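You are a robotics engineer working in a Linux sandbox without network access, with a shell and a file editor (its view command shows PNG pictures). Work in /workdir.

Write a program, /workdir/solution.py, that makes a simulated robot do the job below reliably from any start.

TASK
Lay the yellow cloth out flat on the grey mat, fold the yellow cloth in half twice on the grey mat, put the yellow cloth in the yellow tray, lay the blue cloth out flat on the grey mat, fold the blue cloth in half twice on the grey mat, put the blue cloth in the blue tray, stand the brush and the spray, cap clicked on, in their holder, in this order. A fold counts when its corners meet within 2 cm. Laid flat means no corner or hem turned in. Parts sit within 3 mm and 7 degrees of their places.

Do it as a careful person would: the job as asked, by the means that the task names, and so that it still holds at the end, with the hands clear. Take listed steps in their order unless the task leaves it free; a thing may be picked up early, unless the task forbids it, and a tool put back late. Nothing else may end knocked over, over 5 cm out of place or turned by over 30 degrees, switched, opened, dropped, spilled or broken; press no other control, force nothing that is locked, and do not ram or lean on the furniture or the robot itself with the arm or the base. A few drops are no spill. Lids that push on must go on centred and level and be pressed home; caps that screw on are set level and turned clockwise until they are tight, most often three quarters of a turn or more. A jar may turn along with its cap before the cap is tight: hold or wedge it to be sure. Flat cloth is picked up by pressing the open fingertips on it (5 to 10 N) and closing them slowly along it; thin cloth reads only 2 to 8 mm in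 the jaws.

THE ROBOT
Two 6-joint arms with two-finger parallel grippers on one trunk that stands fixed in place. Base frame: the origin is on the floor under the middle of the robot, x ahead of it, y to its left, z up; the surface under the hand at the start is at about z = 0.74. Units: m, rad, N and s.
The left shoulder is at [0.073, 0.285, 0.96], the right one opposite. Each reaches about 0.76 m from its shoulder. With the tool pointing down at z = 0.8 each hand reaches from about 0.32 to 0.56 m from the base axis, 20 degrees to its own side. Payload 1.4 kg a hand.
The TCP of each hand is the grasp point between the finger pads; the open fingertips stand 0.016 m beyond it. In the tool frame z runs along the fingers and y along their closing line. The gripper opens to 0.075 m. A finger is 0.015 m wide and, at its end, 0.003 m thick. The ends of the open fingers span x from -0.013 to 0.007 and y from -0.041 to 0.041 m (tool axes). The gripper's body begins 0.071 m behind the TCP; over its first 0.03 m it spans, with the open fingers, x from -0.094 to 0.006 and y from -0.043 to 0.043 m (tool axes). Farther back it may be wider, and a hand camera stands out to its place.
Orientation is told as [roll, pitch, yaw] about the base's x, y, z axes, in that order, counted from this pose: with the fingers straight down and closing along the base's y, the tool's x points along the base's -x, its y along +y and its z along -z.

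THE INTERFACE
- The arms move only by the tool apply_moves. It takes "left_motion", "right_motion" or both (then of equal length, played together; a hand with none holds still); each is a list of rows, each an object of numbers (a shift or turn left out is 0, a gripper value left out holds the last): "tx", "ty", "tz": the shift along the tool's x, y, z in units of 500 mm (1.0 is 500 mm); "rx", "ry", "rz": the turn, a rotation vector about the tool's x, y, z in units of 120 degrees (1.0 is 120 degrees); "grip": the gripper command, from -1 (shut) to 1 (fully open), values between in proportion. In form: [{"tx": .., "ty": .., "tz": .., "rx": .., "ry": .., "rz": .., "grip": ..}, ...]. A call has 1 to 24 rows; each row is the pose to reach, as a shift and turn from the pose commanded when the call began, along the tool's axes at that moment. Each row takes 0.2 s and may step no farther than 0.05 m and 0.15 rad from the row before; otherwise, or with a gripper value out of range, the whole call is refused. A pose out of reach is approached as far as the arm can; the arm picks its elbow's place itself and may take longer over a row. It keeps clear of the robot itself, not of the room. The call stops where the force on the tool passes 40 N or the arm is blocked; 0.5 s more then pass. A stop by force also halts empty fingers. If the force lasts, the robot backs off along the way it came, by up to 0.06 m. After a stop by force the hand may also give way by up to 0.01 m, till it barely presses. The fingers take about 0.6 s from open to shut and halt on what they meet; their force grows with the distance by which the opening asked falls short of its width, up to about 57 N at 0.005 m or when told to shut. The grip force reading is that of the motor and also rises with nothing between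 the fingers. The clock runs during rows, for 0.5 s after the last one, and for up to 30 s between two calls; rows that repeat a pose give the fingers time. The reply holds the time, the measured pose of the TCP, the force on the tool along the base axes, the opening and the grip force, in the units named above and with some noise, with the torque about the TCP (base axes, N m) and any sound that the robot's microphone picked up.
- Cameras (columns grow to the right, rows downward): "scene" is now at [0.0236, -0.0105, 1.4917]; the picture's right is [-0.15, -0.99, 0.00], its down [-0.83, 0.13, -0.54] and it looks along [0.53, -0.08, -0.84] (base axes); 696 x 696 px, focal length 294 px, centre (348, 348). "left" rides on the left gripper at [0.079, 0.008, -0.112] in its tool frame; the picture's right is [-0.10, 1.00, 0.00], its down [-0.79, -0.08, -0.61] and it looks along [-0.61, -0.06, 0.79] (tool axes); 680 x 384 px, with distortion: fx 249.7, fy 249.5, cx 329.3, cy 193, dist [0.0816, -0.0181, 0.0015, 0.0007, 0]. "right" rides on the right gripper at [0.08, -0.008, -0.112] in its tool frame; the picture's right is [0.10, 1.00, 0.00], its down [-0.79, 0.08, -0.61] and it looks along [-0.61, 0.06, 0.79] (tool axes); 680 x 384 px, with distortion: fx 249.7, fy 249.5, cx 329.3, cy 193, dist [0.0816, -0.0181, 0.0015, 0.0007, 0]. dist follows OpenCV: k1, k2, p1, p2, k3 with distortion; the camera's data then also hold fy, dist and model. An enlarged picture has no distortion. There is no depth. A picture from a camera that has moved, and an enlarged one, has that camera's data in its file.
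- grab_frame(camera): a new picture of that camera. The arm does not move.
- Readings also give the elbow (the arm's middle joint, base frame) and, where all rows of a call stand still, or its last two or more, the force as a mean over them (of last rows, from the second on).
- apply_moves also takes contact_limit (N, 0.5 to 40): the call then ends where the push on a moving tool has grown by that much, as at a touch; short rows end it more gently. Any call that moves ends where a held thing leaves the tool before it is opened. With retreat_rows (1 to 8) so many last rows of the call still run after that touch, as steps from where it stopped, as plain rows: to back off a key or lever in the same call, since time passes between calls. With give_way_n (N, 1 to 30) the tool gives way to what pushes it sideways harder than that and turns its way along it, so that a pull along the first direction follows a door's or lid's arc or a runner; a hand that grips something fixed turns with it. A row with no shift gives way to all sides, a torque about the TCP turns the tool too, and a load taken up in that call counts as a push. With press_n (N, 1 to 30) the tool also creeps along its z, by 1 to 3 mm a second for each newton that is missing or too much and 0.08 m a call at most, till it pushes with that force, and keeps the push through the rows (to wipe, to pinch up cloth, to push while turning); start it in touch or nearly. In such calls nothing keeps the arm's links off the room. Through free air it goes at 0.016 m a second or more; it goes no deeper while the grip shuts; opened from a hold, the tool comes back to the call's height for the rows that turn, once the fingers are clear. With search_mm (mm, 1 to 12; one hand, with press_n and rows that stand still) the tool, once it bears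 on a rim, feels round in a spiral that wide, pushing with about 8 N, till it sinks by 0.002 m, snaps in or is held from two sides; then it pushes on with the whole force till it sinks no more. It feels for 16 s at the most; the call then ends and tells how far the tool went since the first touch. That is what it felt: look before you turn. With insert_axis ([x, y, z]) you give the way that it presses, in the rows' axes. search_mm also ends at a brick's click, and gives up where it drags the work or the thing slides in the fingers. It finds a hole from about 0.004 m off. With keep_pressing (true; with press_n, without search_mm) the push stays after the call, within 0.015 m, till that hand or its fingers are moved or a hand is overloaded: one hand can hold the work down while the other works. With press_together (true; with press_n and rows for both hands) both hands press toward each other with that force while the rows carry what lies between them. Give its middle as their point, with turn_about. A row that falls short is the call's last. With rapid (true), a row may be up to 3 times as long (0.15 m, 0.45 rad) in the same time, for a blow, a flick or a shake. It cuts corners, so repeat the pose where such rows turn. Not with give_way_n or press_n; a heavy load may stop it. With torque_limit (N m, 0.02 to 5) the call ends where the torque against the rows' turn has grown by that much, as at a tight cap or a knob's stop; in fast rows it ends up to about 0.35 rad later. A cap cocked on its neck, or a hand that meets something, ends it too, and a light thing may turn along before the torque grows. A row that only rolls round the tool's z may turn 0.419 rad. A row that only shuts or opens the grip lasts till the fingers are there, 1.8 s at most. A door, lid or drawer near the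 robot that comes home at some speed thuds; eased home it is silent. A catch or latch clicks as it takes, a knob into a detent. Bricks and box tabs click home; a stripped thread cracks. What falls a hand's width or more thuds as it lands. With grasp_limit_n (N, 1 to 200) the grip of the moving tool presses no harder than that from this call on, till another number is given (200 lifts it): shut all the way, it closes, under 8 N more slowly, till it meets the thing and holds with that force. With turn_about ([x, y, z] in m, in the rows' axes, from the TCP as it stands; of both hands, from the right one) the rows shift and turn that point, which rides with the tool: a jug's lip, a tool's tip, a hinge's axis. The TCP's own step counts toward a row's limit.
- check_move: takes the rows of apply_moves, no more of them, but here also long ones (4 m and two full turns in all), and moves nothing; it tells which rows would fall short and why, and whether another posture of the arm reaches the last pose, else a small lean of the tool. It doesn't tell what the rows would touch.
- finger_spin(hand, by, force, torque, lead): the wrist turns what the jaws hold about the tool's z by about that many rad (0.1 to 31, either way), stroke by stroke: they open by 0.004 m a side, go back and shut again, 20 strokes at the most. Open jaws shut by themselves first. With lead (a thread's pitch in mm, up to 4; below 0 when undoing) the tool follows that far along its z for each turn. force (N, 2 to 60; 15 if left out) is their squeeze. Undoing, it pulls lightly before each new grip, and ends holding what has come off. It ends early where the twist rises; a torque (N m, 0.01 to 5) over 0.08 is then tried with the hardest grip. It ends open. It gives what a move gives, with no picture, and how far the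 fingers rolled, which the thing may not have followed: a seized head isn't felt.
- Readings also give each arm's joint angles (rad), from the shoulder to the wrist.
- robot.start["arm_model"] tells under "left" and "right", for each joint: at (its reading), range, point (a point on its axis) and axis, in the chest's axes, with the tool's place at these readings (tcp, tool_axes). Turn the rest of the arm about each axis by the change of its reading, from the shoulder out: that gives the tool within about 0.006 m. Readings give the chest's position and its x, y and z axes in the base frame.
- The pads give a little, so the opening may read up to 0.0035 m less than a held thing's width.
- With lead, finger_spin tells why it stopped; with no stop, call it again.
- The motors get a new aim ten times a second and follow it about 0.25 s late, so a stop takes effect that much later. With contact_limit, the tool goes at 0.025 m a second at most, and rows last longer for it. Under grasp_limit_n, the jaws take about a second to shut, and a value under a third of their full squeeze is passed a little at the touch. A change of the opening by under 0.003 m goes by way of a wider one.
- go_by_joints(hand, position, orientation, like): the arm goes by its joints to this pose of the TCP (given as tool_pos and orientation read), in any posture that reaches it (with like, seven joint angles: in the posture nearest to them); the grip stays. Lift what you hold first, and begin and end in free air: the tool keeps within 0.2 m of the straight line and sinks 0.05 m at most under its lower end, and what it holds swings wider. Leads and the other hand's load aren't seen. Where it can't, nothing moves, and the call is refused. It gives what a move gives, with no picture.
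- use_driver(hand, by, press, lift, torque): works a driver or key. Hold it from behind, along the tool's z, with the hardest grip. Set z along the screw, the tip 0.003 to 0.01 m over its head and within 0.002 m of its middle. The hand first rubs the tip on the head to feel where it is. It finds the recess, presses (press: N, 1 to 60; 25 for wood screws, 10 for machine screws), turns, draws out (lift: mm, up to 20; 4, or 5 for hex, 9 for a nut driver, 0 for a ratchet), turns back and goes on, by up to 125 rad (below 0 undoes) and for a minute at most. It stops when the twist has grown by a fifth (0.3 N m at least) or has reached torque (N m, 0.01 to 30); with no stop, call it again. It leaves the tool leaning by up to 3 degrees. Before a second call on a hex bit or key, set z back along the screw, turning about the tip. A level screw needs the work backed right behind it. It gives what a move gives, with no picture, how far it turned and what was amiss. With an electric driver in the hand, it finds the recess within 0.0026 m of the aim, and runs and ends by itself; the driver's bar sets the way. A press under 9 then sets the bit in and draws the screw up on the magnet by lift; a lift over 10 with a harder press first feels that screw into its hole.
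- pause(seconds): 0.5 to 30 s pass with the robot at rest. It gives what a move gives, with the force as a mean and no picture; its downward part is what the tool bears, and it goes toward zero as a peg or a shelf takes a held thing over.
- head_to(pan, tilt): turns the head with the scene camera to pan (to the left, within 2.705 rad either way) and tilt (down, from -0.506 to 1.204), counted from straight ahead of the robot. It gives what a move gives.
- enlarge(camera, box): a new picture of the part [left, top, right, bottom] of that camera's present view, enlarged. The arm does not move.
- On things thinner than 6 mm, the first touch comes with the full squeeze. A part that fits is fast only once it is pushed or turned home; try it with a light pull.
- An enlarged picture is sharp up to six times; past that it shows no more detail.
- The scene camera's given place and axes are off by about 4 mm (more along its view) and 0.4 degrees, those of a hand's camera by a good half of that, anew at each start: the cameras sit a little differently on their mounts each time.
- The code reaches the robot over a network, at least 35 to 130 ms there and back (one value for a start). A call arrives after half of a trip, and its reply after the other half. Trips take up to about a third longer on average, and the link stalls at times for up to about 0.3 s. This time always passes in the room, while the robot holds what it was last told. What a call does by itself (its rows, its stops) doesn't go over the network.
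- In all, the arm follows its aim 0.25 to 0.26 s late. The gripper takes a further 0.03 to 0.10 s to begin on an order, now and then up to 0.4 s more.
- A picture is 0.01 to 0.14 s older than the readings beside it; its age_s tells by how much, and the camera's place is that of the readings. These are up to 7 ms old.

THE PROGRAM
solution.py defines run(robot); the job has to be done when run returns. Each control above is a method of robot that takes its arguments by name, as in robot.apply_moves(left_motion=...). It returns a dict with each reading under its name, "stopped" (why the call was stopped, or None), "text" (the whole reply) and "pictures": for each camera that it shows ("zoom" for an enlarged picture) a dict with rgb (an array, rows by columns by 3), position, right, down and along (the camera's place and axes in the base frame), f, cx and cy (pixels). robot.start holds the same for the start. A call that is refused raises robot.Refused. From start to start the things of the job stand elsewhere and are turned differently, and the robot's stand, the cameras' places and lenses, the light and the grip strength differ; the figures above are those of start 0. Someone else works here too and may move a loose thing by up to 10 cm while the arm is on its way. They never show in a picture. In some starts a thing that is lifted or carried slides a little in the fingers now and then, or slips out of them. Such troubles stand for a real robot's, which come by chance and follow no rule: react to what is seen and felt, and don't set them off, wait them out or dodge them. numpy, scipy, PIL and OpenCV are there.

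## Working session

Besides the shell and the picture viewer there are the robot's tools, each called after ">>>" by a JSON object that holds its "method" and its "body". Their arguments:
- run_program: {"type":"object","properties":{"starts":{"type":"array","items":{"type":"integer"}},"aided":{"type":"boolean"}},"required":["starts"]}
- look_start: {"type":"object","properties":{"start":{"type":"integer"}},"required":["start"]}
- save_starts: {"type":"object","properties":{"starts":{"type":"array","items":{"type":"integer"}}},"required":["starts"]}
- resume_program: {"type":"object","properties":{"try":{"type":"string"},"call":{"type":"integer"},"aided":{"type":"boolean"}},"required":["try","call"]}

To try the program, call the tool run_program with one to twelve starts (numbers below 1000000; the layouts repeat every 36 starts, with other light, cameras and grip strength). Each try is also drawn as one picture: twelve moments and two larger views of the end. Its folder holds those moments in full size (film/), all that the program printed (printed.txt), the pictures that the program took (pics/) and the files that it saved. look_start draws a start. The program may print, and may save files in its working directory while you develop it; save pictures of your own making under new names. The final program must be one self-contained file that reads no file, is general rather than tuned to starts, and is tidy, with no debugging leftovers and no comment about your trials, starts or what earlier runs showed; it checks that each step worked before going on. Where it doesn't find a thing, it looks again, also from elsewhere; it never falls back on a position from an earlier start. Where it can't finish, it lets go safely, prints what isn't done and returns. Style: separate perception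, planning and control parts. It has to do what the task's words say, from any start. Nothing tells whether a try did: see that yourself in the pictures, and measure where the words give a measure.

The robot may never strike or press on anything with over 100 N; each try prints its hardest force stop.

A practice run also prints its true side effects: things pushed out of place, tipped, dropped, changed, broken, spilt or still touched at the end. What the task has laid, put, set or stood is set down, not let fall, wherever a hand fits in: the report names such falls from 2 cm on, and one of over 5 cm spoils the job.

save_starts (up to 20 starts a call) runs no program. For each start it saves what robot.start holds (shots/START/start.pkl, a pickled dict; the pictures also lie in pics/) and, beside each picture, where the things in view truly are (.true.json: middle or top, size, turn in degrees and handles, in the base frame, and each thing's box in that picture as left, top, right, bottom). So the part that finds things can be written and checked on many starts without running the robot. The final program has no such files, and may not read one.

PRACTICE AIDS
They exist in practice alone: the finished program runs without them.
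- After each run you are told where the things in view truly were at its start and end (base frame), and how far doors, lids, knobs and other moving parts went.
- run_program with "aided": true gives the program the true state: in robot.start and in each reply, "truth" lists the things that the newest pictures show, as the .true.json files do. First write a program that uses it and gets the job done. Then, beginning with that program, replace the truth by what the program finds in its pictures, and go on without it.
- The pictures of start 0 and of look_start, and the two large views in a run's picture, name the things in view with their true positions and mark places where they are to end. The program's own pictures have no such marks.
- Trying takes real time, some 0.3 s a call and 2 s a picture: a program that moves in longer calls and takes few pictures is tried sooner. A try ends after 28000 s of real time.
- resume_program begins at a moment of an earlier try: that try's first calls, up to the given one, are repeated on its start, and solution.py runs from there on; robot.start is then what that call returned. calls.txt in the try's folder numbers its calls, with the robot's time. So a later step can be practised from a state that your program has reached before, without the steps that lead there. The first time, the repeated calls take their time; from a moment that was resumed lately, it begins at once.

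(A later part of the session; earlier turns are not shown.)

```bash
cd /workdir && cat src/20_calib.py src/30_cloth.py
```

```text
# ----------------------------------------------------------------------------
# Perception: the mat, and the cameras' and arms' errors measured against it
# ----------------------------------------------------------------------------

SQUARE = np.array([[-1.0, -1.0], [1.0, -1.0], [1.0, 1.0], [-1.0, 1.0]])


@dataclass
class Square:
    """The mat or a tray."""
    middle: np.ndarray
    yaw: float

    def place(self, offsets):
        return self.middle + turned(offsets, self.yaw)

    def offset(self, places):
        return turned(np.asarray(places, float) - self.middle, -self.yaw)

    def outline(self, count=60):
        """Points along the four edges, and their outward normals."""
        corners = self.place(SQUARE * MAT_HALF)
        points, normals = [], []
        for a, b in zip(corners, np.roll(corners, -1, 0)):
            points += [at(a + share * (b - a)) for share in np.linspace(0.02, 0.98, count)]
            normals += [np.r_[-left_of(unit(b - a)), 0.0]] * count
        return np.array(points), np.array(normals)


def brightness(rgb):
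    return rgb.astype(np.float32).mean(-1)


def saturation(rgb):
    high = rgb.max(-1).astype(np.float32)
    return (high - rgb.min(-1)) / (high + 1)


def find_mat(view):
    """The grey square within a bright rim of table, or None."""
    grid = Grid([0.5, 0.0], [0.45, 0.6], 0.004)
    top = view.sample(view.rgb, grid.points())
    light, plain = np.log(brightness(top) + 5), (saturation(top) < 0.33).astype(np.float32)
    size = int(round(2 * MAT_HALF / grid.step))

    def mean(image, width):
        return ndimage.uniform_filter(image, width, mode="nearest")

    inside = mean(light, size - 3)
    rim = (mean(light, size + 9) * (size + 9) ** 2 - mean(light, size + 1) * (size + 1) ** 2) / (16 * size + 80)
    spread = np.sqrt(np.maximum(mean(light ** 2, size - 3) - inside ** 2, 0))
    score = (rim - inside - spread) * mean(plain, size - 3)
    row, column = np.unravel_index(score.argmax(), score.shape)
    return Square(grid.place([column, row]), 0.0) if score.max() > 0.15 else None


def match_mat_edges(view, pose, points, normals, radius, hidden):
    """For each outline point, the nearest step from grey mat to bright table."""
    pixels = view.project(points, pose)
    tangent = view.project(points + 0.002 * np.cross(normals, UP), pose) - pixels
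    across = tangent[:, ::-1] * [1, -1] / (np.linalg.norm(tangent, axis=1, keepdims=True) + 1e-9)
    across *= np.sign(((view.project(points + 0.002 * normals, pose) - pixels) * across).sum(1))[:, None]
    steps = np.arange(-radius - 3, radius + 3.1, 0.5)
    line = np.moveaxis(pixels[:, None] + steps[None, :, None] * across[:, None], -1, 0)[::-1]
    light = ndimage.map_coordinates(brightness(view.rgb), line, order=1, cval=np.nan)
    tint = ndimage.map_coordinates(np.maximum(saturation(view.rgb), hidden), line, order=1, cval=1.0)
    contrast = np.nan_to_num((light[:, 10:] - light[:, :-10]) / (light[:, 10:] + light[:, :-10] + 1))
    fitting = (contrast > 0.15) & (tint[:, 10:] < 0.3) & (tint[:, :-10] < 0.35) & (light[:, :-10] > 30)
    slope = np.nan_to_num(light[:, 6:-4] - light[:, 4:-6]) * fitting
    peak = slope.max(1, keepdims=True)
    near = abs(np.arange(slope.shape[1]) - slope.argmax(1)[:, None]) < 5
    weight = np.clip(slope - 0.3 * peak, 0, None) * near + 1e-12
    shift = (weight * steps[5:-5]).sum(1) / weight.sum(1)
    found = (peak[:, 0] > 6) & ((points - pose.p) @ pose.R[:, 2] > 0.05)
    return points[found], (pixels + shift[:, None] * across)[found], across[found]


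def fit_camera_to_mat(view, mat, radii, hidden=0.0):
    """The camera's pose by the mat's edges and how sure it is (information matrix), or None."""
    outline = mat.outline()
    change = np.zeros(6)

    def pose(x):
        return Pose(view.pose.p + x[3:], rot(x[:3]) @ view.pose.R)

    for radius in radii:
        points, pixels, across = match_mat_edges(view, pose(change), *outline, radius, hidden)
        if len(points) < 60:
            return None

        def residuals(x):
            gaps = ((view.project(points, pose(x)) - pixels) * across).sum(1)
            return np.r_[gaps, x[:3] / 0.12, x[3:] / 0.03]

        fit = least_squares(residuals, change, loss="soft_l1" if radius > 10 else "cauchy",
                            f_scale=max(0.5, radius / 10))
        change = fit.x
    if (abs(fit.fun[:-6]) < 0.6).sum() < max(60, 0.7 * len(points)):
        return None
    return pose(change), fit.jac.T @ fit.jac / 0.3 ** 2


def gripper_shadow(view):
    """Where the open gripper stands in its own camera's picture."""
    hull = np.array([[262, 155], [278, 155], [282, 270], [388, 270], [388, 145], [412, 145], [565, 280],
                     [565, 384], [115, 384], [115, 280]])
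    return cv2.fillPoly(np.zeros(view.rgb.shape[:2], np.float32), [hull], 1.0)


@dataclass
class Sighting:
    """One picture of the mat from a hand: what was read and what was measured."""
    reading: Pose
    told: Pose
    seen: Pose
    information: np.ndarray


def fingertip_pixels(view):
    """The ends of the two dark fingers in an enlarged picture of them against the wall, or None."""
    light = cv2.GaussianBlur(brightness(view.rgb), (0, 0), 0.8)
    labels, _ = ndimage.label(light < 0.45 * (np.median(light[:60]) + np.percentile(light, 8)))
    tips = []
    for bottom in np.array_split(labels[-1], 2):
        if not bottom.any():
            return None
        rows, columns = np.nonzero(labels == np.bincount(bottom[bottom > 0]).argmax())
        end = rows < rows.min() + 8
        tips.append([columns[end].mean(), rows[end].mean()])
    return np.array(tips)


def fingertip_gaps(view, reading, width):
    """A function of the arm's errors: how far the fingertips are seen from where they are, or None."""
    pixels = fingertip_pixels(view)
    if pixels is None:
        return None
    rays = view.rays(pixels) @ view.pose.R @ view.told.R.T @ reading.R
    place = reading.R.T @ (view.told.p - reading.p)
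    known = np.array([[0.0047, side * (width / 2 + 0.002)] for side in (-1, 1)])

    def gaps(errors):
        origin, true_rays = place + errors[15:18], rays @ rot(errors[12:15]).T
        seen = origin + true_rays * (TIP[2] - origin[2]) / true_rays[:, 2:]
        return (seen[:, :2] - known).ravel() / 0.0003

    return gaps if abs(gaps(np.zeros(18))).max() < 40 else None


def fit_arm_errors(arm, sightings, fingertips=None):
    """The arm's errors that best explain the sightings, and the fingertips' places in a picture."""
    prior = np.repeat([0.03, 0.012, 0.01, 0.004, 0.0025], [6, 3, 3, 3, 3])
    play = np.diag(np.repeat([0.002, 0.0006], 3) ** 2)
    weights = [np.linalg.cholesky(np.linalg.inv(np.linalg.inv(s.information) + play)).T for s in sightings]

    def residuals(errors):
        gaps = [errors / prior]
        for sighting, weight in zip(sightings, weights):
            camera = arm.true_camera(sighting.reading, sighting.told, errors)
            gaps.append(weight @ np.r_[rot_vector(sighting.seen.R @ camera.R.T), sighting.seen.p - camera.p])
        if fingertips:
            gaps.append(fingertips(errors))
        return np.concatenate(gaps)

    return least_squares(residuals, arm.errors, x_scale=prior, loss="soft_l1", f_scale=2.0).x

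# ----------------------------------------------------------------------------
# Perception: trays and cloths
# ----------------------------------------------------------------------------

COLOURS = {"yellow": (24, 122), "blue": (106, 95), "red": (0, 120), "teal": (84, 85)}  # hue, least saturation
TRAY_HALF, TRAY_RIM, TRAY_FLOOR = 0.088, 0.02, 0.004
CLOTH_HEIGHT = 0.002


def colour_mask(view, colour):
    hue, least = COLOURS[colour]
    hsv = cv2.cvtColor(cv2.GaussianBlur(view.rgb, (0, 0), 0.7), cv2.COLOR_RGB2HSV).astype(np.float32)
    return ((abs(wrap(hsv[..., 0] - hue, 180)) < 11) & (hsv[..., 1] > least) & (hsv[..., 2] > 25)).astype(np.uint8)


def hull_mask(view, points):
    hull = cv2.convexHull(np.round(view.project(points) * 8).astype(np.int32))
    return cv2.fillConvexPoly(np.zeros(view.rgb.shape[:2], np.uint8), hull, 1, shift=3)


def tray_box(tray, margin=0.0):
    return [at(place, height) for place in tray.place(SQUARE * (TRAY_HALF + margin)) for height in (0.0, TRAY_RIM)]


def find_tray(view, colour):
    """The square of this colour that has a tray's size, or None."""
    mask = colour_mask(view, colour).astype(np.float32)
    grid = Grid(view.on_level(np.array(mask.shape[::-1]) / 2), 0.45, 0.003)
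    top = view.sample(mask, grid.points(TRAY_RIM / 2))
    size, best = int(2 * TRAY_HALF / grid.step), (0.0, None)
    for yaw in np.radians(np.arange(-45, 45, 5)):
        turn = cv2.getRotationMatrix2D(tuple((np.array(top.shape) - 1) / 2), -np.degrees(yaw), 1.0)
        upright = cv2.warpAffine(top, turn, top.shape)
        inside, near, far = (cv2.blur(upright, (n, n)) * n * n for n in (size - 2, size + 4, size + 10))
        score = 3 * inside / (size - 2) ** 2 - 2 - (far - near) / (12 * size + 84)
        row, column = np.unravel_index(score.argmax(), score.shape)
        pixel = cv2.invertAffineTransform(turn) @ [column, row, 1]
        best = max(best, (score.max(), Square(grid.place(pixel), yaw)), key=lambda pair: pair[0])
    return refine_tray(view, mask, best[1]) if best[0] > 0.35 else None


def refine_tray(view, mask, tray):
    """Fit the tray's silhouette to the mask's border."""
    inner = cv2.distanceTransform(mask.astype(np.uint8), cv2.DIST_L2, 5)
    distance = cv2.distanceTransform(1 - mask.astype(np.uint8), cv2.DIST_L2, 5) - inner
    shares = np.linspace(0.12, 0.88, 15)[:, None]

    def gaps(x):
        square, points = Square(x[:2], x[2]), []
        corners = square.place(SQUARE * TRAY_HALF)
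        for a, b in zip(corners, np.roll(corners, -1, 0)):
            faces_camera = left_of(b - a) @ (view.pose.p[:2] - a) < 0
            points += [at(place, 0.002 if faces_camera else TRAY_RIM) for place in a + shares * (b - a)]
        return ndimage.map_coordinates(distance, view.project(points).T[::-1], order=1, mode="nearest")

    x = least_squares(gaps, [*tray.middle, tray.yaw], loss="cauchy", f_scale=2.0, x_scale=[0.01, 0.01, 0.1],
                      diff_step=None).x
    return Square(x[:2], x[2])


def resampled(loop, step=0.001):
    closed = np.vstack([loop, loop[:1]])
    length = np.r_[0, np.cumsum(np.linalg.norm(np.diff(closed, axis=0), axis=1))]
    marks = np.arange(0, length[-1], step)
    return np.stack([np.interp(marks, length, closed[:, k]) for k in (0, 1)], 1)


def signed_area(loop):
    return 0.5 * float(np.sum(loop[:, 0] * np.roll(loop[:, 1], -1) - loop[:, 1] * np.roll(loop[:, 0], -1)))


@dataclass
class Corner:
    """A sharp turn of a cloth's outline, which runs counterclockwise."""
    place: np.ndarray
    index: int
    edges: np.ndarray  # directions of the outline's two arms: the one before, the one after
    lengths: np.ndarray  # how far they run straight
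    angle: float
    square: float  # near 1 for a sharp right angle
    quality: float  # near 1 if it also lies flat and single

    @property
    def inward(self):
        return unit(self.edges.sum(0))


class Cloth:
    """A cloth as one picture shows it, laid onto the table's plane."""

    def __init__(self, view, mask, hidden, height):
        self.view, self.mask, self.height = view, mask, height
        contour = max(cv2.findContours(mask, cv2.RETR_EXTERNAL, cv2.CHAIN_APPROX_NONE)[0], key=len)[:, 0]
        contour = ndimage.gaussian_filter1d(contour.astype(float), 1.0, axis=0, mode="wrap")
        outline = resampled(view.on_level(contour, height)[:, :2])
        self.outline = outline if signed_area(outline) > 0 else outline[::-1]
        self.area = signed_area(self.outline)
        self.grid = Grid((outline.min(0) + outline.max(0)) / 2, np.ptp(outline, axis=0) / 2 + 0.02, 0.001)
        self.filled = cv2.fillPoly(np.zeros(self.grid.shape, np.uint8),
                                   [np.round(self.grid.pixel(outline)).astype(np.int32)], 1)
        self.depth = cv2.distanceTransform(self.filled, cv2.DIST_L2, 5) * self.grid.step
        self.middle = self.grid.place(np.argwhere(self.filled).mean(0)[::-1])
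        self.top = view.sample(view.rgb, self.grid.points(height))
        self.creases = self._creases()
        pixels = np.round(view.project([at(place, height) for place in self.outline])).astype(int)
        pixels = np.clip(pixels, 0, np.array(mask.shape[::-1]) - 1)
        self.cut = cv2.dilate(hidden, np.ones((9, 9), np.uint8))[pixels[:, 1], pixels[:, 0]] > 0
        self.corners = self._corners()

    def _creases(self):
        """The steepness of the shading within the outline, in shares of the brightness per millimetre."""
        inside = (self.depth > 0.0025).astype(np.float32)
        light = np.log(self.top.max(-1).astype(np.float32) + 5)
        smooth = cv2.GaussianBlur(light * inside, (0, 0), 1.5) / (cv2.GaussianBlur(inside, (0, 0), 1.5) + 1e-6)
        return np.hypot(*np.gradient(smooth)) * inside

    def stretch(self, index, first, last):
        return self.outline[np.arange(index + first, index + last, np.sign(last - first)) % len(self.outline)]

    def _angles(self, span):
        before, after = (np.roll(self.outline, k, 0) - self.outline for k in (span, -span))
        return (np.arctan2(*before.T[::-1]) - np.arctan2(*after.T[::-1])) % (2 * np.pi)

    def _straight(self, index, way):
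        """How far the outline runs from this point without leaving its chord."""
        arm = self.stretch(index, 2 * way, min(400, len(self.outline) // 2) * way)
        for count in range(10, len(arm), 3):
            if abs((arm[:count] - arm[0]) @ left_of(unit(arm[count] - arm[0]))).max() > 0.0015 + 1.5e-5 * count:
                return norm(arm[count - 3] - self.outline[index])
        return norm(arm[-1] - self.outline[index])

    def _corners(self):
        sharp, wide = self._angles(9), self._angles(30)
        turn = sharp + self._angles(18)
        peaks = (turn == ndimage.minimum_filter1d(turn, 21, mode="wrap")) & (sharp < 2.5)
        corners = []
        for index in np.nonzero(peaks & ~ndimage.maximum_filter1d(self.cut, 21, mode="wrap"))[0]:
            arms = [self.stretch(index, 3 * way, 22 * way) for way in (-1, 1)]
            edges = np.array([unit(arm[-7:].mean(0) - arm[:7].mean(0)) for arm in arms])
            angle = (heading(edges[0]) - heading(edges[1])) % (2 * np.pi)
            place = self.outline[index]
            if 0.5 < angle < 2.4:
                normals = np.array([left_of(edge) for edge in edges])
                meeting = np.linalg.solve(normals, [n @ arm.mean(0) for n, arm in zip(normals, arms)])
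                place = meeting if norm(meeting - place) < 0.005 else place
            shape = np.array([(sharp[index] - 1.68) / 0.3, (angle - np.pi / 2) / 0.25, (wide[index] - np.pi / 2) / 0.35])
            near = (np.linalg.norm(self.grid.points()[..., :2] - place, axis=-1) < 0.04) & (self.depth > 0.003)
            creased = np.percentile(self.creases[near], 92) if near.any() else 1.0
            square = float(np.exp(-shape @ shape / 4))
            lengths = np.array([self._straight(index, way) for way in (-1, 1)])
            corners.append(Corner(place, int(index), edges, lengths, angle, square, square / (1 + (creased / 0.03) ** 2)))
        return corners


class Quad:
    """Four straight hems fitted to a cloth's outline, counterclockwise."""

    def __init__(self, cloth):
        outline = cloth.outline
        corners = cv2.boxPoints(cv2.minAreaRect(outline.astype(np.float32))).astype(float)
        corners = corners if signed_area(corners) > 0 else corners[::-1]
        for _ in range(3):
            shares, insets = self._measure(corners, outline)
            lines = []
            for k, start in enumerate(corners):
                mine = (abs(insets).argmin(0) == k) & (abs(shares[k] - 0.5) < 0.4)
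                points = outline[mine] if mine.sum() > 10 else np.array([start, corners[(k + 1) % 4]])
                line = cv2.fitLine((1000 * points).astype(np.float32), cv2.DIST_HUBER, 0, 0.01, 0.01).ravel()
                lines.append([*left_of(line[:2]), left_of(line[:2]) @ line[2:] / 1000])
            pairs = np.stack([np.roll(lines, 1, 0), lines], 1)
            if abs(np.linalg.det(pairs[..., :2])).min() < 0.5:
                break
            corners = np.linalg.solve(pairs[..., :2], pairs[..., 2:])[..., 0]
        shares, insets = self._measure(corners, outline)
        self.corners, self.middle = corners, corners.mean(0)
        self.lengths = np.linalg.norm(np.roll(corners, -1, 0) - corners, axis=1)
        self.midpoints = (np.roll(corners, -1, 0) + corners) / 2
        self.corner_gaps = np.maximum(np.linalg.norm(outline[:, None] - corners, axis=-1).min(0), 0.0)
        self.hem_gaps = np.array([np.max(abs(insets[k]), initial=0.0,
                                         where=(abs(insets).argmin(0) == k) & (abs(shares[k] - 0.5) < 0.4))
                                  for k in range(4)])

    @staticmethod
    def _measure(corners, points):
        """For each hem and point: how far along the hem it lies, as a share, and how far inside."""
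        hems = np.roll(corners, -1, 0) - corners
        offsets = points - corners[:, None]
        lengths = np.linalg.norm(hems, axis=1, keepdims=True) + 1e-9
        return ((offsets * hems[:, None]).sum(-1) / lengths ** 2,
                (offsets * (hems[:, ::-1] * [-1, 1])[:, None]).sum(-1) / lengths)

    def inward(self, k):
        return unit(unit(self.corners[k - 1] - self.corners[k]) + unit(self.corners[(k + 1) % 4] - self.corners[k]))


def find_cloth(view, colour, tray=None, hidden=None, height=CLOTH_HEIGHT):
    """The largest patch of this colour outside its tray, or None."""
    hidden = np.zeros(view.rgb.shape[:2], np.uint8) if hidden is None else hidden.astype(np.uint8)
    hidden[[0, -1]] = hidden[:, [0, -1]] = 1
    if tray is not None:
        hidden |= hull_mask(view, tray_box(tray, 0.004))
    mask = cv2.morphologyEx(colour_mask(view, colour) & (1 - hidden), cv2.MORPH_OPEN, np.ones((2, 2), np.uint8))
    mask = np.maximum(mask, np.roll(mask, -1, (0, 1))) & colour_mask(view, colour) & (1 - hidden)
    count, labels, stats, _ = cv2.connectedComponentsWithStats(mask)
    if count < 2 or stats[1:, cv2.CC_STAT_AREA].max() < 600:
        return None
    return Cloth(view, (labels == 1 + stats[1:, cv2.CC_STAT_AREA].argmax()).astype(np.uint8), hidden, height)
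```

```bash
cd /workdir && cat src/40_plan.py src/45_clothplan.py
```

```text
# ----------------------------------------------------------------------------
# Planning: the room, and hand poses in it
# ----------------------------------------------------------------------------

JOINT_MARGIN, ARM_GAP, ROOM_GAP = 0.12, 0.02, 0.012
MOST_LEAN = 0.7
PINCH_OPENING = 0.04


class Room:
    """Both arms and what they must keep clear of."""

    PLATE = np.array([0.203, 0.447, 0.008])  # the plate under the arms: front edge, half width, half thickness
    PLATE_HEIGHT, ARM_FOOT = 0.88, 0.07
    LEFT_LIMIT = 0.475  # of the work space, from the mat's middle

    def __init__(self, arms, mat):
        self.arms, self.mat = arms, mat
        self.things = {}

    def gap(self, hand, pose, opening=PINCH_OPENING, ignore=()):
        """The least room between this arm and anything but the other arm."""
        arm = self.arms[hand]
        balls = arm.balls(pose, opening)
        x, y, z, radius = balls.T
        beyond = np.maximum(np.c_[x, abs(y), abs(z - self.PLATE_HEIGHT)] - self.PLATE, 0)
        foot = np.hypot(np.hypot(x - arm.base[0], y - arm.base[1]), np.maximum(z - 1.0, 0)) - self.ARM_FOOT
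        gaps = [(np.linalg.norm(beyond, axis=1) - radius).min(), (foot - radius).min(),
                (self.mat.middle[1] + self.LEFT_LIMIT - y - radius).min(),
                (z - radius - TABLE)[len(FINGER_BALLS):].min()]
        low = balls[z - radius < TABLE + 0.12]
        return min(gaps + [clearance(low, thing) for name, thing in self.things.items() if name not in ignore and len(low)])

    def allows(self, hand, *poses, **options):
        return all(self.arms[hand].margin(pose) > JOINT_MARGIN and self.gap(hand, pose, **options) > ROOM_GAP
                   for pose in poses)

    def apart(self, poses, least=ARM_GAP):
        return len(poses) < 2 or clearance(*(self.arms[hand].balls(poses[hand]) for hand in HANDS)) > least

    def swing_is_free(self, starts, ends):
        """Whether the arms can turn their joints evenly from these poses to those."""
        joints = {hand: np.linspace(self.arms[hand].joints(starts[hand]), self.arms[hand].joints(ends[hand]), 14)
                  for hand in ends}
        for k in range(12, 0, -1):
            poses = {hand: self.arms[hand].chain(joints[hand][k])[0] for hand in ends}
            if not self.apart(poses, 0.01) or any(self.gap(hand, pose) < 0.006 for hand, pose in poses.items()):
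                return False
        return True

    def way_in(self, poses):
        """Poses to pass between the parking places and these, or None."""
        parked = {hand: parking_pose(hand) for hand in poses}
        if self.swing_is_free(parked, poses):
            return []
        for rise, aside, ahead in itertools.product((0.07, 0.14, 0.2), (0.0, 0.05), (0.0, 0.05)):
            via = {hand: self.raised(hand, pose, [ahead, SIDE[hand] * aside, rise]) for hand, pose in poses.items()}
            if all(via.values()) and self.swing_is_free(via, poses) and self.swing_is_free(parked, via):
                return [via]
        return None

    def raised(self, hand, pose, shift):
        """The fingertips shifted so, with the hand tilted outward as far as the arm needs; or None."""
        outward = unit(pose.p[:2] - self.arms[hand].base[:2])
        poses = (tip_pose(pose.tip + shift, tilted(tilt * outward) @ pose.R) for tilt in np.arange(0, 0.9, 0.05))
        return next((pose for pose in poses if self.allows(hand, pose)), None)


def rim_balls(tray):
    return np.array([[*at(place, TRAY_RIM - 0.002), -0.003] for place in resampled(tray.place(SQUARE * TRAY_HALF), 0.012)])


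def column_balls(place, radius, height):
    return np.array([[*at(place, z), radius] for z in np.arange(height - radius / 2, 0, -radius)])


def parking_pose(hand):
    return Pose(np.array([0.33, 0.29 if hand == "left" else -0.34, 1.14]), tool_axes(0.0, 0.75))


def tilted(tilt):
    """The turn that makes downward fingers point toward tilt, by the angle that is its length."""
    return rot(np.r_[-left_of(tilt), 0.0])


@dataclass
class Pinch:
    """Where and how a hand sets its open fingertips on the table."""
    place: np.ndarray
    yaw: float
    lean: float
    opening: float = PINCH_OPENING
    anchor: float = 0.0  # 1 or -1: the finger on that side of the tool's y stays put as the jaws close
    roll: float = 0.0  # lifts the finger on the tool's +y side

    def pose(self, height=0.0, width=None):
        """The hand's pose, so high above the table, when the jaws have closed to this width."""
        closed = 0.0 if width is None else self.opening - width
        place = self.place + self.anchor * closed / 2 * left_of(along(self.yaw))
        axes = rot(np.r_[self.roll * along(self.yaw), 0.0]) @ tool_axes(self.yaw, self.lean)
        return tip_pose(at(place, height + 0.005 * abs(np.sin(self.lean))), axes)


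@dataclass
class Hold:
    """Where a hand holds cloth in the air; tilt is the level direction of its fingers, times the angle."""
    point: np.ndarray
    yaw: float
    tilt: np.ndarray

    def pose(self):
        return tip_pose(self.point, tilted(self.tilt) @ tool_axes(self.yaw))


def azimuth(room, hand, place):
    return heading(place[:2] - room.arms[hand].base[:2])


def own_turn(room, hand, place, yaw):
    """The same direction, counted within half a turn of the arm's own."""
    return azimuth(room, hand, place) + wrap(yaw - azimuth(room, hand, place))


def reachable_hold(room, hand, point, yaw, tilt=(0.0, 0.0)):
    """The hold nearest to the wished one that the arm can take, or None."""
    bearing = azimuth(room, hand, point)
    yaw = float(np.clip(yaw, bearing - 1.8, bearing + 1.8))
    for more in sorted(np.arange(-0.6, 1.3, 0.1), key=abs):
        hold = Hold(point, yaw, np.asarray(tilt) + more * along(bearing))
        if room.allows(hand, hold.pose()):
            return hold
    return None


def pair_of_holds(room, points, yaws, tilts):
    """Holds for both hands near the wished tilts, but leaning apart as far as it takes; or None."""
    across = unit(points["left"][:2] - points["right"][:2])
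    for spread, outward in sorted(itertools.product(np.arange(0.0, 0.9, 0.15), (0.0, 0.3, 0.6)), key=norm):
        holds = {hand: reachable_hold(room, hand, points[hand], yaws[hand], tilts[hand] - SIDE[hand] * spread * across
                                      + outward * along(azimuth(room, hand, points[hand]))) for hand in HANDS}
        if not all(holds.values()):
            return None
        if room.apart({hand: hold.pose() for hand, hold in holds.items()}):
            return holds
    return None


def leaning_pinches(room, hand, places, yaw, **options):
    """For each lean at which the hand can set its fingertips down at all these places, those pinches; best first."""
    leans = sorted(np.arange(-0.4, MOST_LEAN + 0.01, 0.1), key=lambda lean: abs(lean - 0.12))
    rows = ([Pinch(place, own_turn(room, hand, places[0], yaw), lean, **options) for place in places] for lean in leans)
    return [row for row in rows if room.allows(hand, *(pinch.pose() for pinch in row), row[-1].pose(0.04))]


def pinch_place(cloth, target, yaw, opening=PINCH_OPENING, inset=0.002):
    """The place nearest to the target at which both fingertips stand on the cloth, or None."""
    places = Grid(target, 0.05, 0.002).points()[..., :2].reshape(-1, 2)
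    feet = turned(SQUARE * [0.005, opening / 2 + 0.002], yaw)
    places = places[cloth.grid.look_up(cloth.depth, places[:, None] + feet).min(1) >= inset]
    return places[np.linalg.norm(places - target, axis=1).argmin()] if len(places) else None


def pinch_options(room, hand, cloth, target, yaws, yaw_cost, opening=PINCH_OPENING):
    """The pinches near a point of the cloth that the hand can take, each with its cost, the cheapest first."""
    options = []
    for yaw in yaws:
        place = pinch_place(cloth, target, yaw, opening)
        for pinch, in [] if place is None else leaning_pinches(room, hand, [place], yaw, opening=opening):
            options.append((yaw_cost(pinch.yaw) + 2 * (pinch.lean - 0.1) ** 2 + 20 * norm(place - target), pinch))
    return sorted(options, key=lambda option: option[0])


def pair_of_pinches(room, options, most=40):
    """The cheapest pair among both hands' options that the arms can get to, and its cost; or None."""
    balls = {hand: [room.arms[hand].balls(pinch.pose()) for _, pinch in options[hand][:most]] for hand in HANDS}
    pairs = sorted(itertools.product(*(range(len(balls[hand])) for hand in HANDS)),
                   key=lambda pair: options["left"][pair[0]][0] + options["right"][pair[1]][0])
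    apart = ((left, right) for left, right in pairs if clearance(balls["left"][left], balls["right"][right]) > ARM_GAP)
    for left, right in itertools.islice(apart, 6):
        chosen = {"left": options["left"][left], "right": options["right"][right]}
        if room.way_in({hand: pinch.pose(0.04) for hand, (_, pinch) in chosen.items()}) is not None:
            return sum(cost for cost, _ in chosen.values()), {hand: pinch for hand, (_, pinch) in chosen.items()}
    return None


# ----------------------------------------------------------------------------
# Planning: spreading, folding and stowing a cloth
# ----------------------------------------------------------------------------

CLOTH_SIDE = 0.25


@dataclass
class Carry:
    """A pinch by one or both hands, the way they then go, and how they let go."""
    pinches: dict
    way: list  # poses per hand, step by step
    onward: np.ndarray  # the direction in which the cloth is laid down
    spread: dict = None  # per hand, the pinch that is undone to draw the pleat out


def spreading(room, hand, inner, yaw, onward, opening=PINCH_OPENING):
    """Ways to open the jaws on the table while the inner finger stays at this place."""
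    anchor = -np.sign(left_of(along(yaw)) @ onward)
    end = inner - anchor * opening / 2 * left_of(along(yaw))
    return [row[-1] for row in leaning_pinches(room, hand, [inner - 0.035 * onward, end], yaw, anchor=anchor, opening=opening)
            if abs(row[-1].yaw - yaw) < 1e-6]


def pair_way(room, stations, yaws, leans):
    """Both hands' poses along stations of (middle, height, gap, turn), or None."""
    way = []
    for middle, height, gap, turn in stations:
        points = {hand: at(middle + SIDE[hand] * gap / 2 * along(np.pi / 2 + turn), height) for hand in HANDS}
        holds = pair_of_holds(room, points, {hand: yaws[hand] + turn for hand in HANDS},
                              {hand: leans[hand] * along(yaws[hand] + turn) for hand in HANDS})
        if holds is None:
            return None
        way.append({hand: hold.pose() for hand, hold in holds.items()})
    return way


def rising(start, end, count=3):
    """Stations from one to the other that gain their height early."""
    return [tuple(a + (min(1.0, 1.5 * share) if k == 1 else share) * (b - a) for k, (a, b) in enumerate(zip(start, end)))
            for share in np.linspace(0, 1, count + 1)]


def laying(length):
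    """How far short of its end, and how high, a hand goes that lays down cloth hanging so long."""
    return [(length + 0.045, length + 0.04), (length + 0.015, length - 0.005), (length / 2 + 0.015, length / 2),
            (0.025, 0.02), (0.0, 0.004)]


def station_of(pinches, height):
    across = pinches["left"].place - pinches["right"].place
    return (pinches["left"].place + pinches["right"].place) / 2, height, norm(across), wrap(heading(across) - np.pi / 2)


def plan_hang(room, cloth, first, second, targets, length=CLOTH_SIDE, style=(1.57, 0.009, 0.016, 0.046, 0.0)):
    """Lift the cloth by two corners that follow each other, and lay it down at one of the targets."""
    plans = []
    slant, inset_along, inset_across, opening, stretch = style
    for way, corners in ((1.0, {"right": first, "left": second}), (-1.0, {"left": first, "right": second})):
        if abs(wrap(heading(corners["left"].place - corners["right"].place) - np.pi / 2)) > 1.7:
            continue
        hems = {hand: corner.edges[int(corner is first)] for hand, corner in corners.items()}
        zero = {hand: heading(hems[hand]) + SIDE[hand] * np.pi / 2 for hand in HANDS}
        options = {}
        for hand in HANDS:
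            best = zero[hand] - way * SIDE[hand] * slant
            offset = np.array([inset_along, inset_across]) + (opening / 2 * along(slant) if inset_along else 0)
            options[hand] = pinch_options(
                room, hand, cloth, corners[hand].place + offset[0] * hems[hand] - offset[1] * way * along(zero[hand]),
                [best + turn + half for turn in (-0.25, 0, 0.25) for half in (0, np.pi)],
                lambda yaw: 8 * wrap(yaw - best, np.pi) ** 2 + 3 * max(0, abs(wrap(yaw - zero[hand] + SIDE[hand] * 0.7)) - 1.7), opening)
        pair = pair_of_pinches(room, options)
        if pair is None:
            continue
        cost, pinches = pair
        yaws = {hand: wrap(pinches[hand].yaw - zero[hand] + SIDE[hand] * 0.7) - SIDE[hand] * 0.7 for hand in HANDS}
        held = {}
        for hand, pinch in pinches.items():
            fingers = pinch.place + np.outer([-1, 1], left_of(along(pinch.yaw))) * pinch.opening / 2
            held[hand] = turned(max(fingers - corners[hand].place, key=norm), -zero[hand])
        gap = length + stretch - sum(abs(point[1]) for point in held.values())
        inset = np.mean([abs(point[0]) for point in held.values()])
        hang, onward = CLOTH_SIDE - inset, np.array([way, 0.0])
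        for rank, target in enumerate(targets):
            end = target + onward * (CLOTH_SIDE / 2 - inset)
            spreads = [spreading(room, hand, end + [0, SIDE[hand] * gap / 2], yaws[hand], onward, opening) for hand in HANDS]
            spread = next(({"left": left, "right": right} for left, right in itertools.product(*spreads)
                           if room.apart({"left": left.pose(0, 0), "right": right.pose(0, 0)})), None)
            stations = [(end - onward * short, height, gap, 0.0) for short, height in laying(hang)[:3] + [(0.022, 0.052)]]
            start = station_of(pinches, 0.04)
            lifting = rising((*start[:2], min(start[2], gap), start[3]), stations[0])
            poses = spread and pair_way(room, lifting + stations[1:], yaws, {hand: spread[hand].lean for hand in HANDS})
            if poses:
                plans.append((cost + 0.2 * rank + 0.3 * abs(start[3]), Carry(pinches, poses, onward, spread)))
                break
    return min(plans, key=lambda plan: plan[0], default=None)


def plan_drag(room, hand, cloth, corner, route, height):
    """Draw the cloth by a corner along a route, and lay that corner out at its end."""
    onward = unit(route[-1] - route[-2] if len(route) > 1 else route[0] - corner.place)
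    turn = wrap(heading(onward) - heading(-corner.inward))
    best = heading(corner.inward) + np.pi / 2
    options = pinch_options(room, hand, cloth, corner.place,
                            [best + more + half for more in (-0.6, -0.3, 0, 0.3, 0.6) for half in (0, np.pi)],
                            lambda yaw: 2 * wrap(yaw - best, np.pi) ** 2)
    for _, pinch in options[:12]:
        for share in (1.0, 0.7, 0.4):
            spreads = spreading(room, hand, route[-1], pinch.yaw + share * turn, onward)
            if not spreads:
                continue
            places = [pinch.place, *route[:-1], route[-1] - 0.022 * onward]
            holds = [reachable_hold(room, hand, at(place, z), pinch.yaw + k / (len(places) - 1) * share * turn)
                     for k, (place, z) in enumerate(zip(places, np.broadcast_to(height, len(places))))]
            if all(holds):
                way = [pinch.pose(0.03), *(hold.pose() for hold in holds)]
                return Carry({hand: pinch}, [{hand: pose} for pose in way], onward, {hand: spreads[0]})
    return None


def fold_pinches(room, ends, insets, opening):
    """The best pair of pinches, closing across the line between these ends, and its cost; or None."""
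    line = unit(ends[0] - ends[1])
    places = sorted([ends[0] - insets[0] * line, ends[1] + insets[1] * line], key=lambda place: -place[1])
    options = {hand: sorted(((2 * (pinch.lean - 0.1) ** 2 + 0.1 * abs(pinch.yaw - azimuth(room, hand, place)), pinch)
                             for yaw in (heading(line), heading(-line))
                             for pinch, in leaning_pinches(room, hand, [place], yaw, opening=opening)),
                            key=lambda option: option[0])
               for hand, place in zip(HANDS, places)}
    return pair_of_pinches(room, options)


def plan_fold(room, pinches, length, target, onward):
    """Lift a cloth double by pinches on its middle line and lay it down with its middle at target; or None."""
    start, pleat = station_of(pinches, 0.03), pinches["left"].opening / 2
    gap, turn = start[2] + 0.003, start[3] + wrap(heading(onward) - start[3], np.pi)
    yaws = {hand: pinches[hand].yaw - start[3] for hand in HANDS}
    hang = length / 2 - pleat
    end = target + onward * (hang - length / 4)
    stations = [(start[0], hang + 0.025, gap, start[3])] + [(end - onward * short, height, gap, turn)
                                                            for short, height in laying(hang)]
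    way = pair_way(room, stations + [(end + onward * (pleat + 0.008), 0.008, gap, turn)], yaws,
                   {hand: pinch.lean for hand, pinch in pinches.items()})
    return way and Carry(pinches, [{hand: pinch.pose(0.03) for hand, pinch in pinches.items()}] + way, onward)


def fold_places(mat, onward, toward):
    """Places on the mat for the middle of a once-folded cloth whose fold leads onward, the nearest to toward first."""
    free = MAT_HALF - 0.012 - CLOTH_SIDE * (abs(onward) / 4 + abs(onward[::-1]) / 2)
    places = [mat.place(free * share) for share in itertools.product((-1, 0, 1), (-1, -0.5, 0, 0.5, 1))]
    return sorted(places, key=lambda place: norm(place - toward))


def plan_first_fold(room, quad, side, second):
    """Fold the flat cloth and lay it turned so that both hands can take it for the second fold; or None."""
    k = int(abs(quad.midpoints[:2, 1] - quad.midpoints[2:, 1]).argmax())
    pair = fold_pinches(room, quad.midpoints[[k, k + 2]], (0.012, 0.012), PINCH_OPENING)
    for count in (3, 8) if pair else ():
        for angle in np.radians([60, 70, 50, 80, 90, 100, -60, -70, -80, -90, -100]) * side:
            for target in fold_places(room.mat, along(angle), np.array([0.42, 0.0]))[:count]:
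                ends = target + np.outer([1, -1], along(angle)) * CLOTH_SIDE / 4
                if all(fold_pinches(room, ends + [shift, 0], *second) for shift in (0.008, -0.008)):
                    plan = plan_fold(room, pair[1], CLOTH_SIDE, target, along(angle))
                    if plan:
                        return plan
    return None


def plan_second_fold(room, spine, hem, length, side, insets, opening):
    """Fold the once-folded cloth across and lay it with its closed corner toward the tray on that side; or None."""
    pair = fold_pinches(room, [spine, hem], insets, opening)
    if pair is None:
        return None
    holder = min(HANDS, key=lambda hand: norm(pair[1][hand].place - spine))
    angles = [0.0, 0.3, -0.3] if SIDE[holder] == side else [side * 1.2, side * 0.9, side * 0.6, side * 0.3, 0.0]
    for angle, (x, y) in itertools.product(angles, [(-0.04, 0.06), (-0.04, 0.0), (0.02, 0.05), (0.02, 0.0), (-0.06, -0.06), (0.05, 0.0)]):
        plan = plan_fold(room, pair[1], length, room.mat.place([x, side * y]), along(angle))
        if plan:
            return plan
    return None


def plan_stow(room, hand, corner, inward, tray, kind, height):
    """Draw the folded cloth by its closed corner over the rim and along the tray's diagonal; or None."""
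    onward = max((unit(turned(c, tray.yaw)) for c in SQUARE), key=lambda way: way @ unit(tray.middle - room.mat.middle))
    across, inset, opening, roll = kind
    for half in sorted((0, np.pi), key=lambda half: abs(wrap(heading(inward) + (0 if across else np.pi / 2) + half - azimuth(room, hand, corner)))):
        yaw = heading(inward) + (0 if across else np.pi / 2) + half
        anchor = 0.0 if across else np.sign(left_of(along(yaw)) @ inward)
        held = inset + (0 if across else opening / 2)
        for pinch, in leaning_pinches(room, hand, [corner + inset * inward], yaw, opening=opening, anchor=anchor, roll=-anchor * roll)[:1]:
            end = tray.middle + onward * (CLOTH_SIDE / 8 ** 0.5 - held + 0.008)
            turn = wrap(heading(onward) - heading(-inward))
            start = pinch.pose(0.03, 0.0).tip[:2]
            route = [(start - 0.01 * inward, height, 0.0), (end - 0.17 * onward, height, turn), (end - 0.08 * onward, height, turn),
                     (end - 0.015 * onward, 0.03, turn), (end, TRAY_FLOOR + 0.006, turn)]
            holds = [reachable_hold(room, hand, at(place, z), pinch.yaw + more) for place, z, more in route]
            if all(holds):
                return Carry({hand: pinch}, [{hand: hold.pose()} for hold in holds], onward)
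    return None
```

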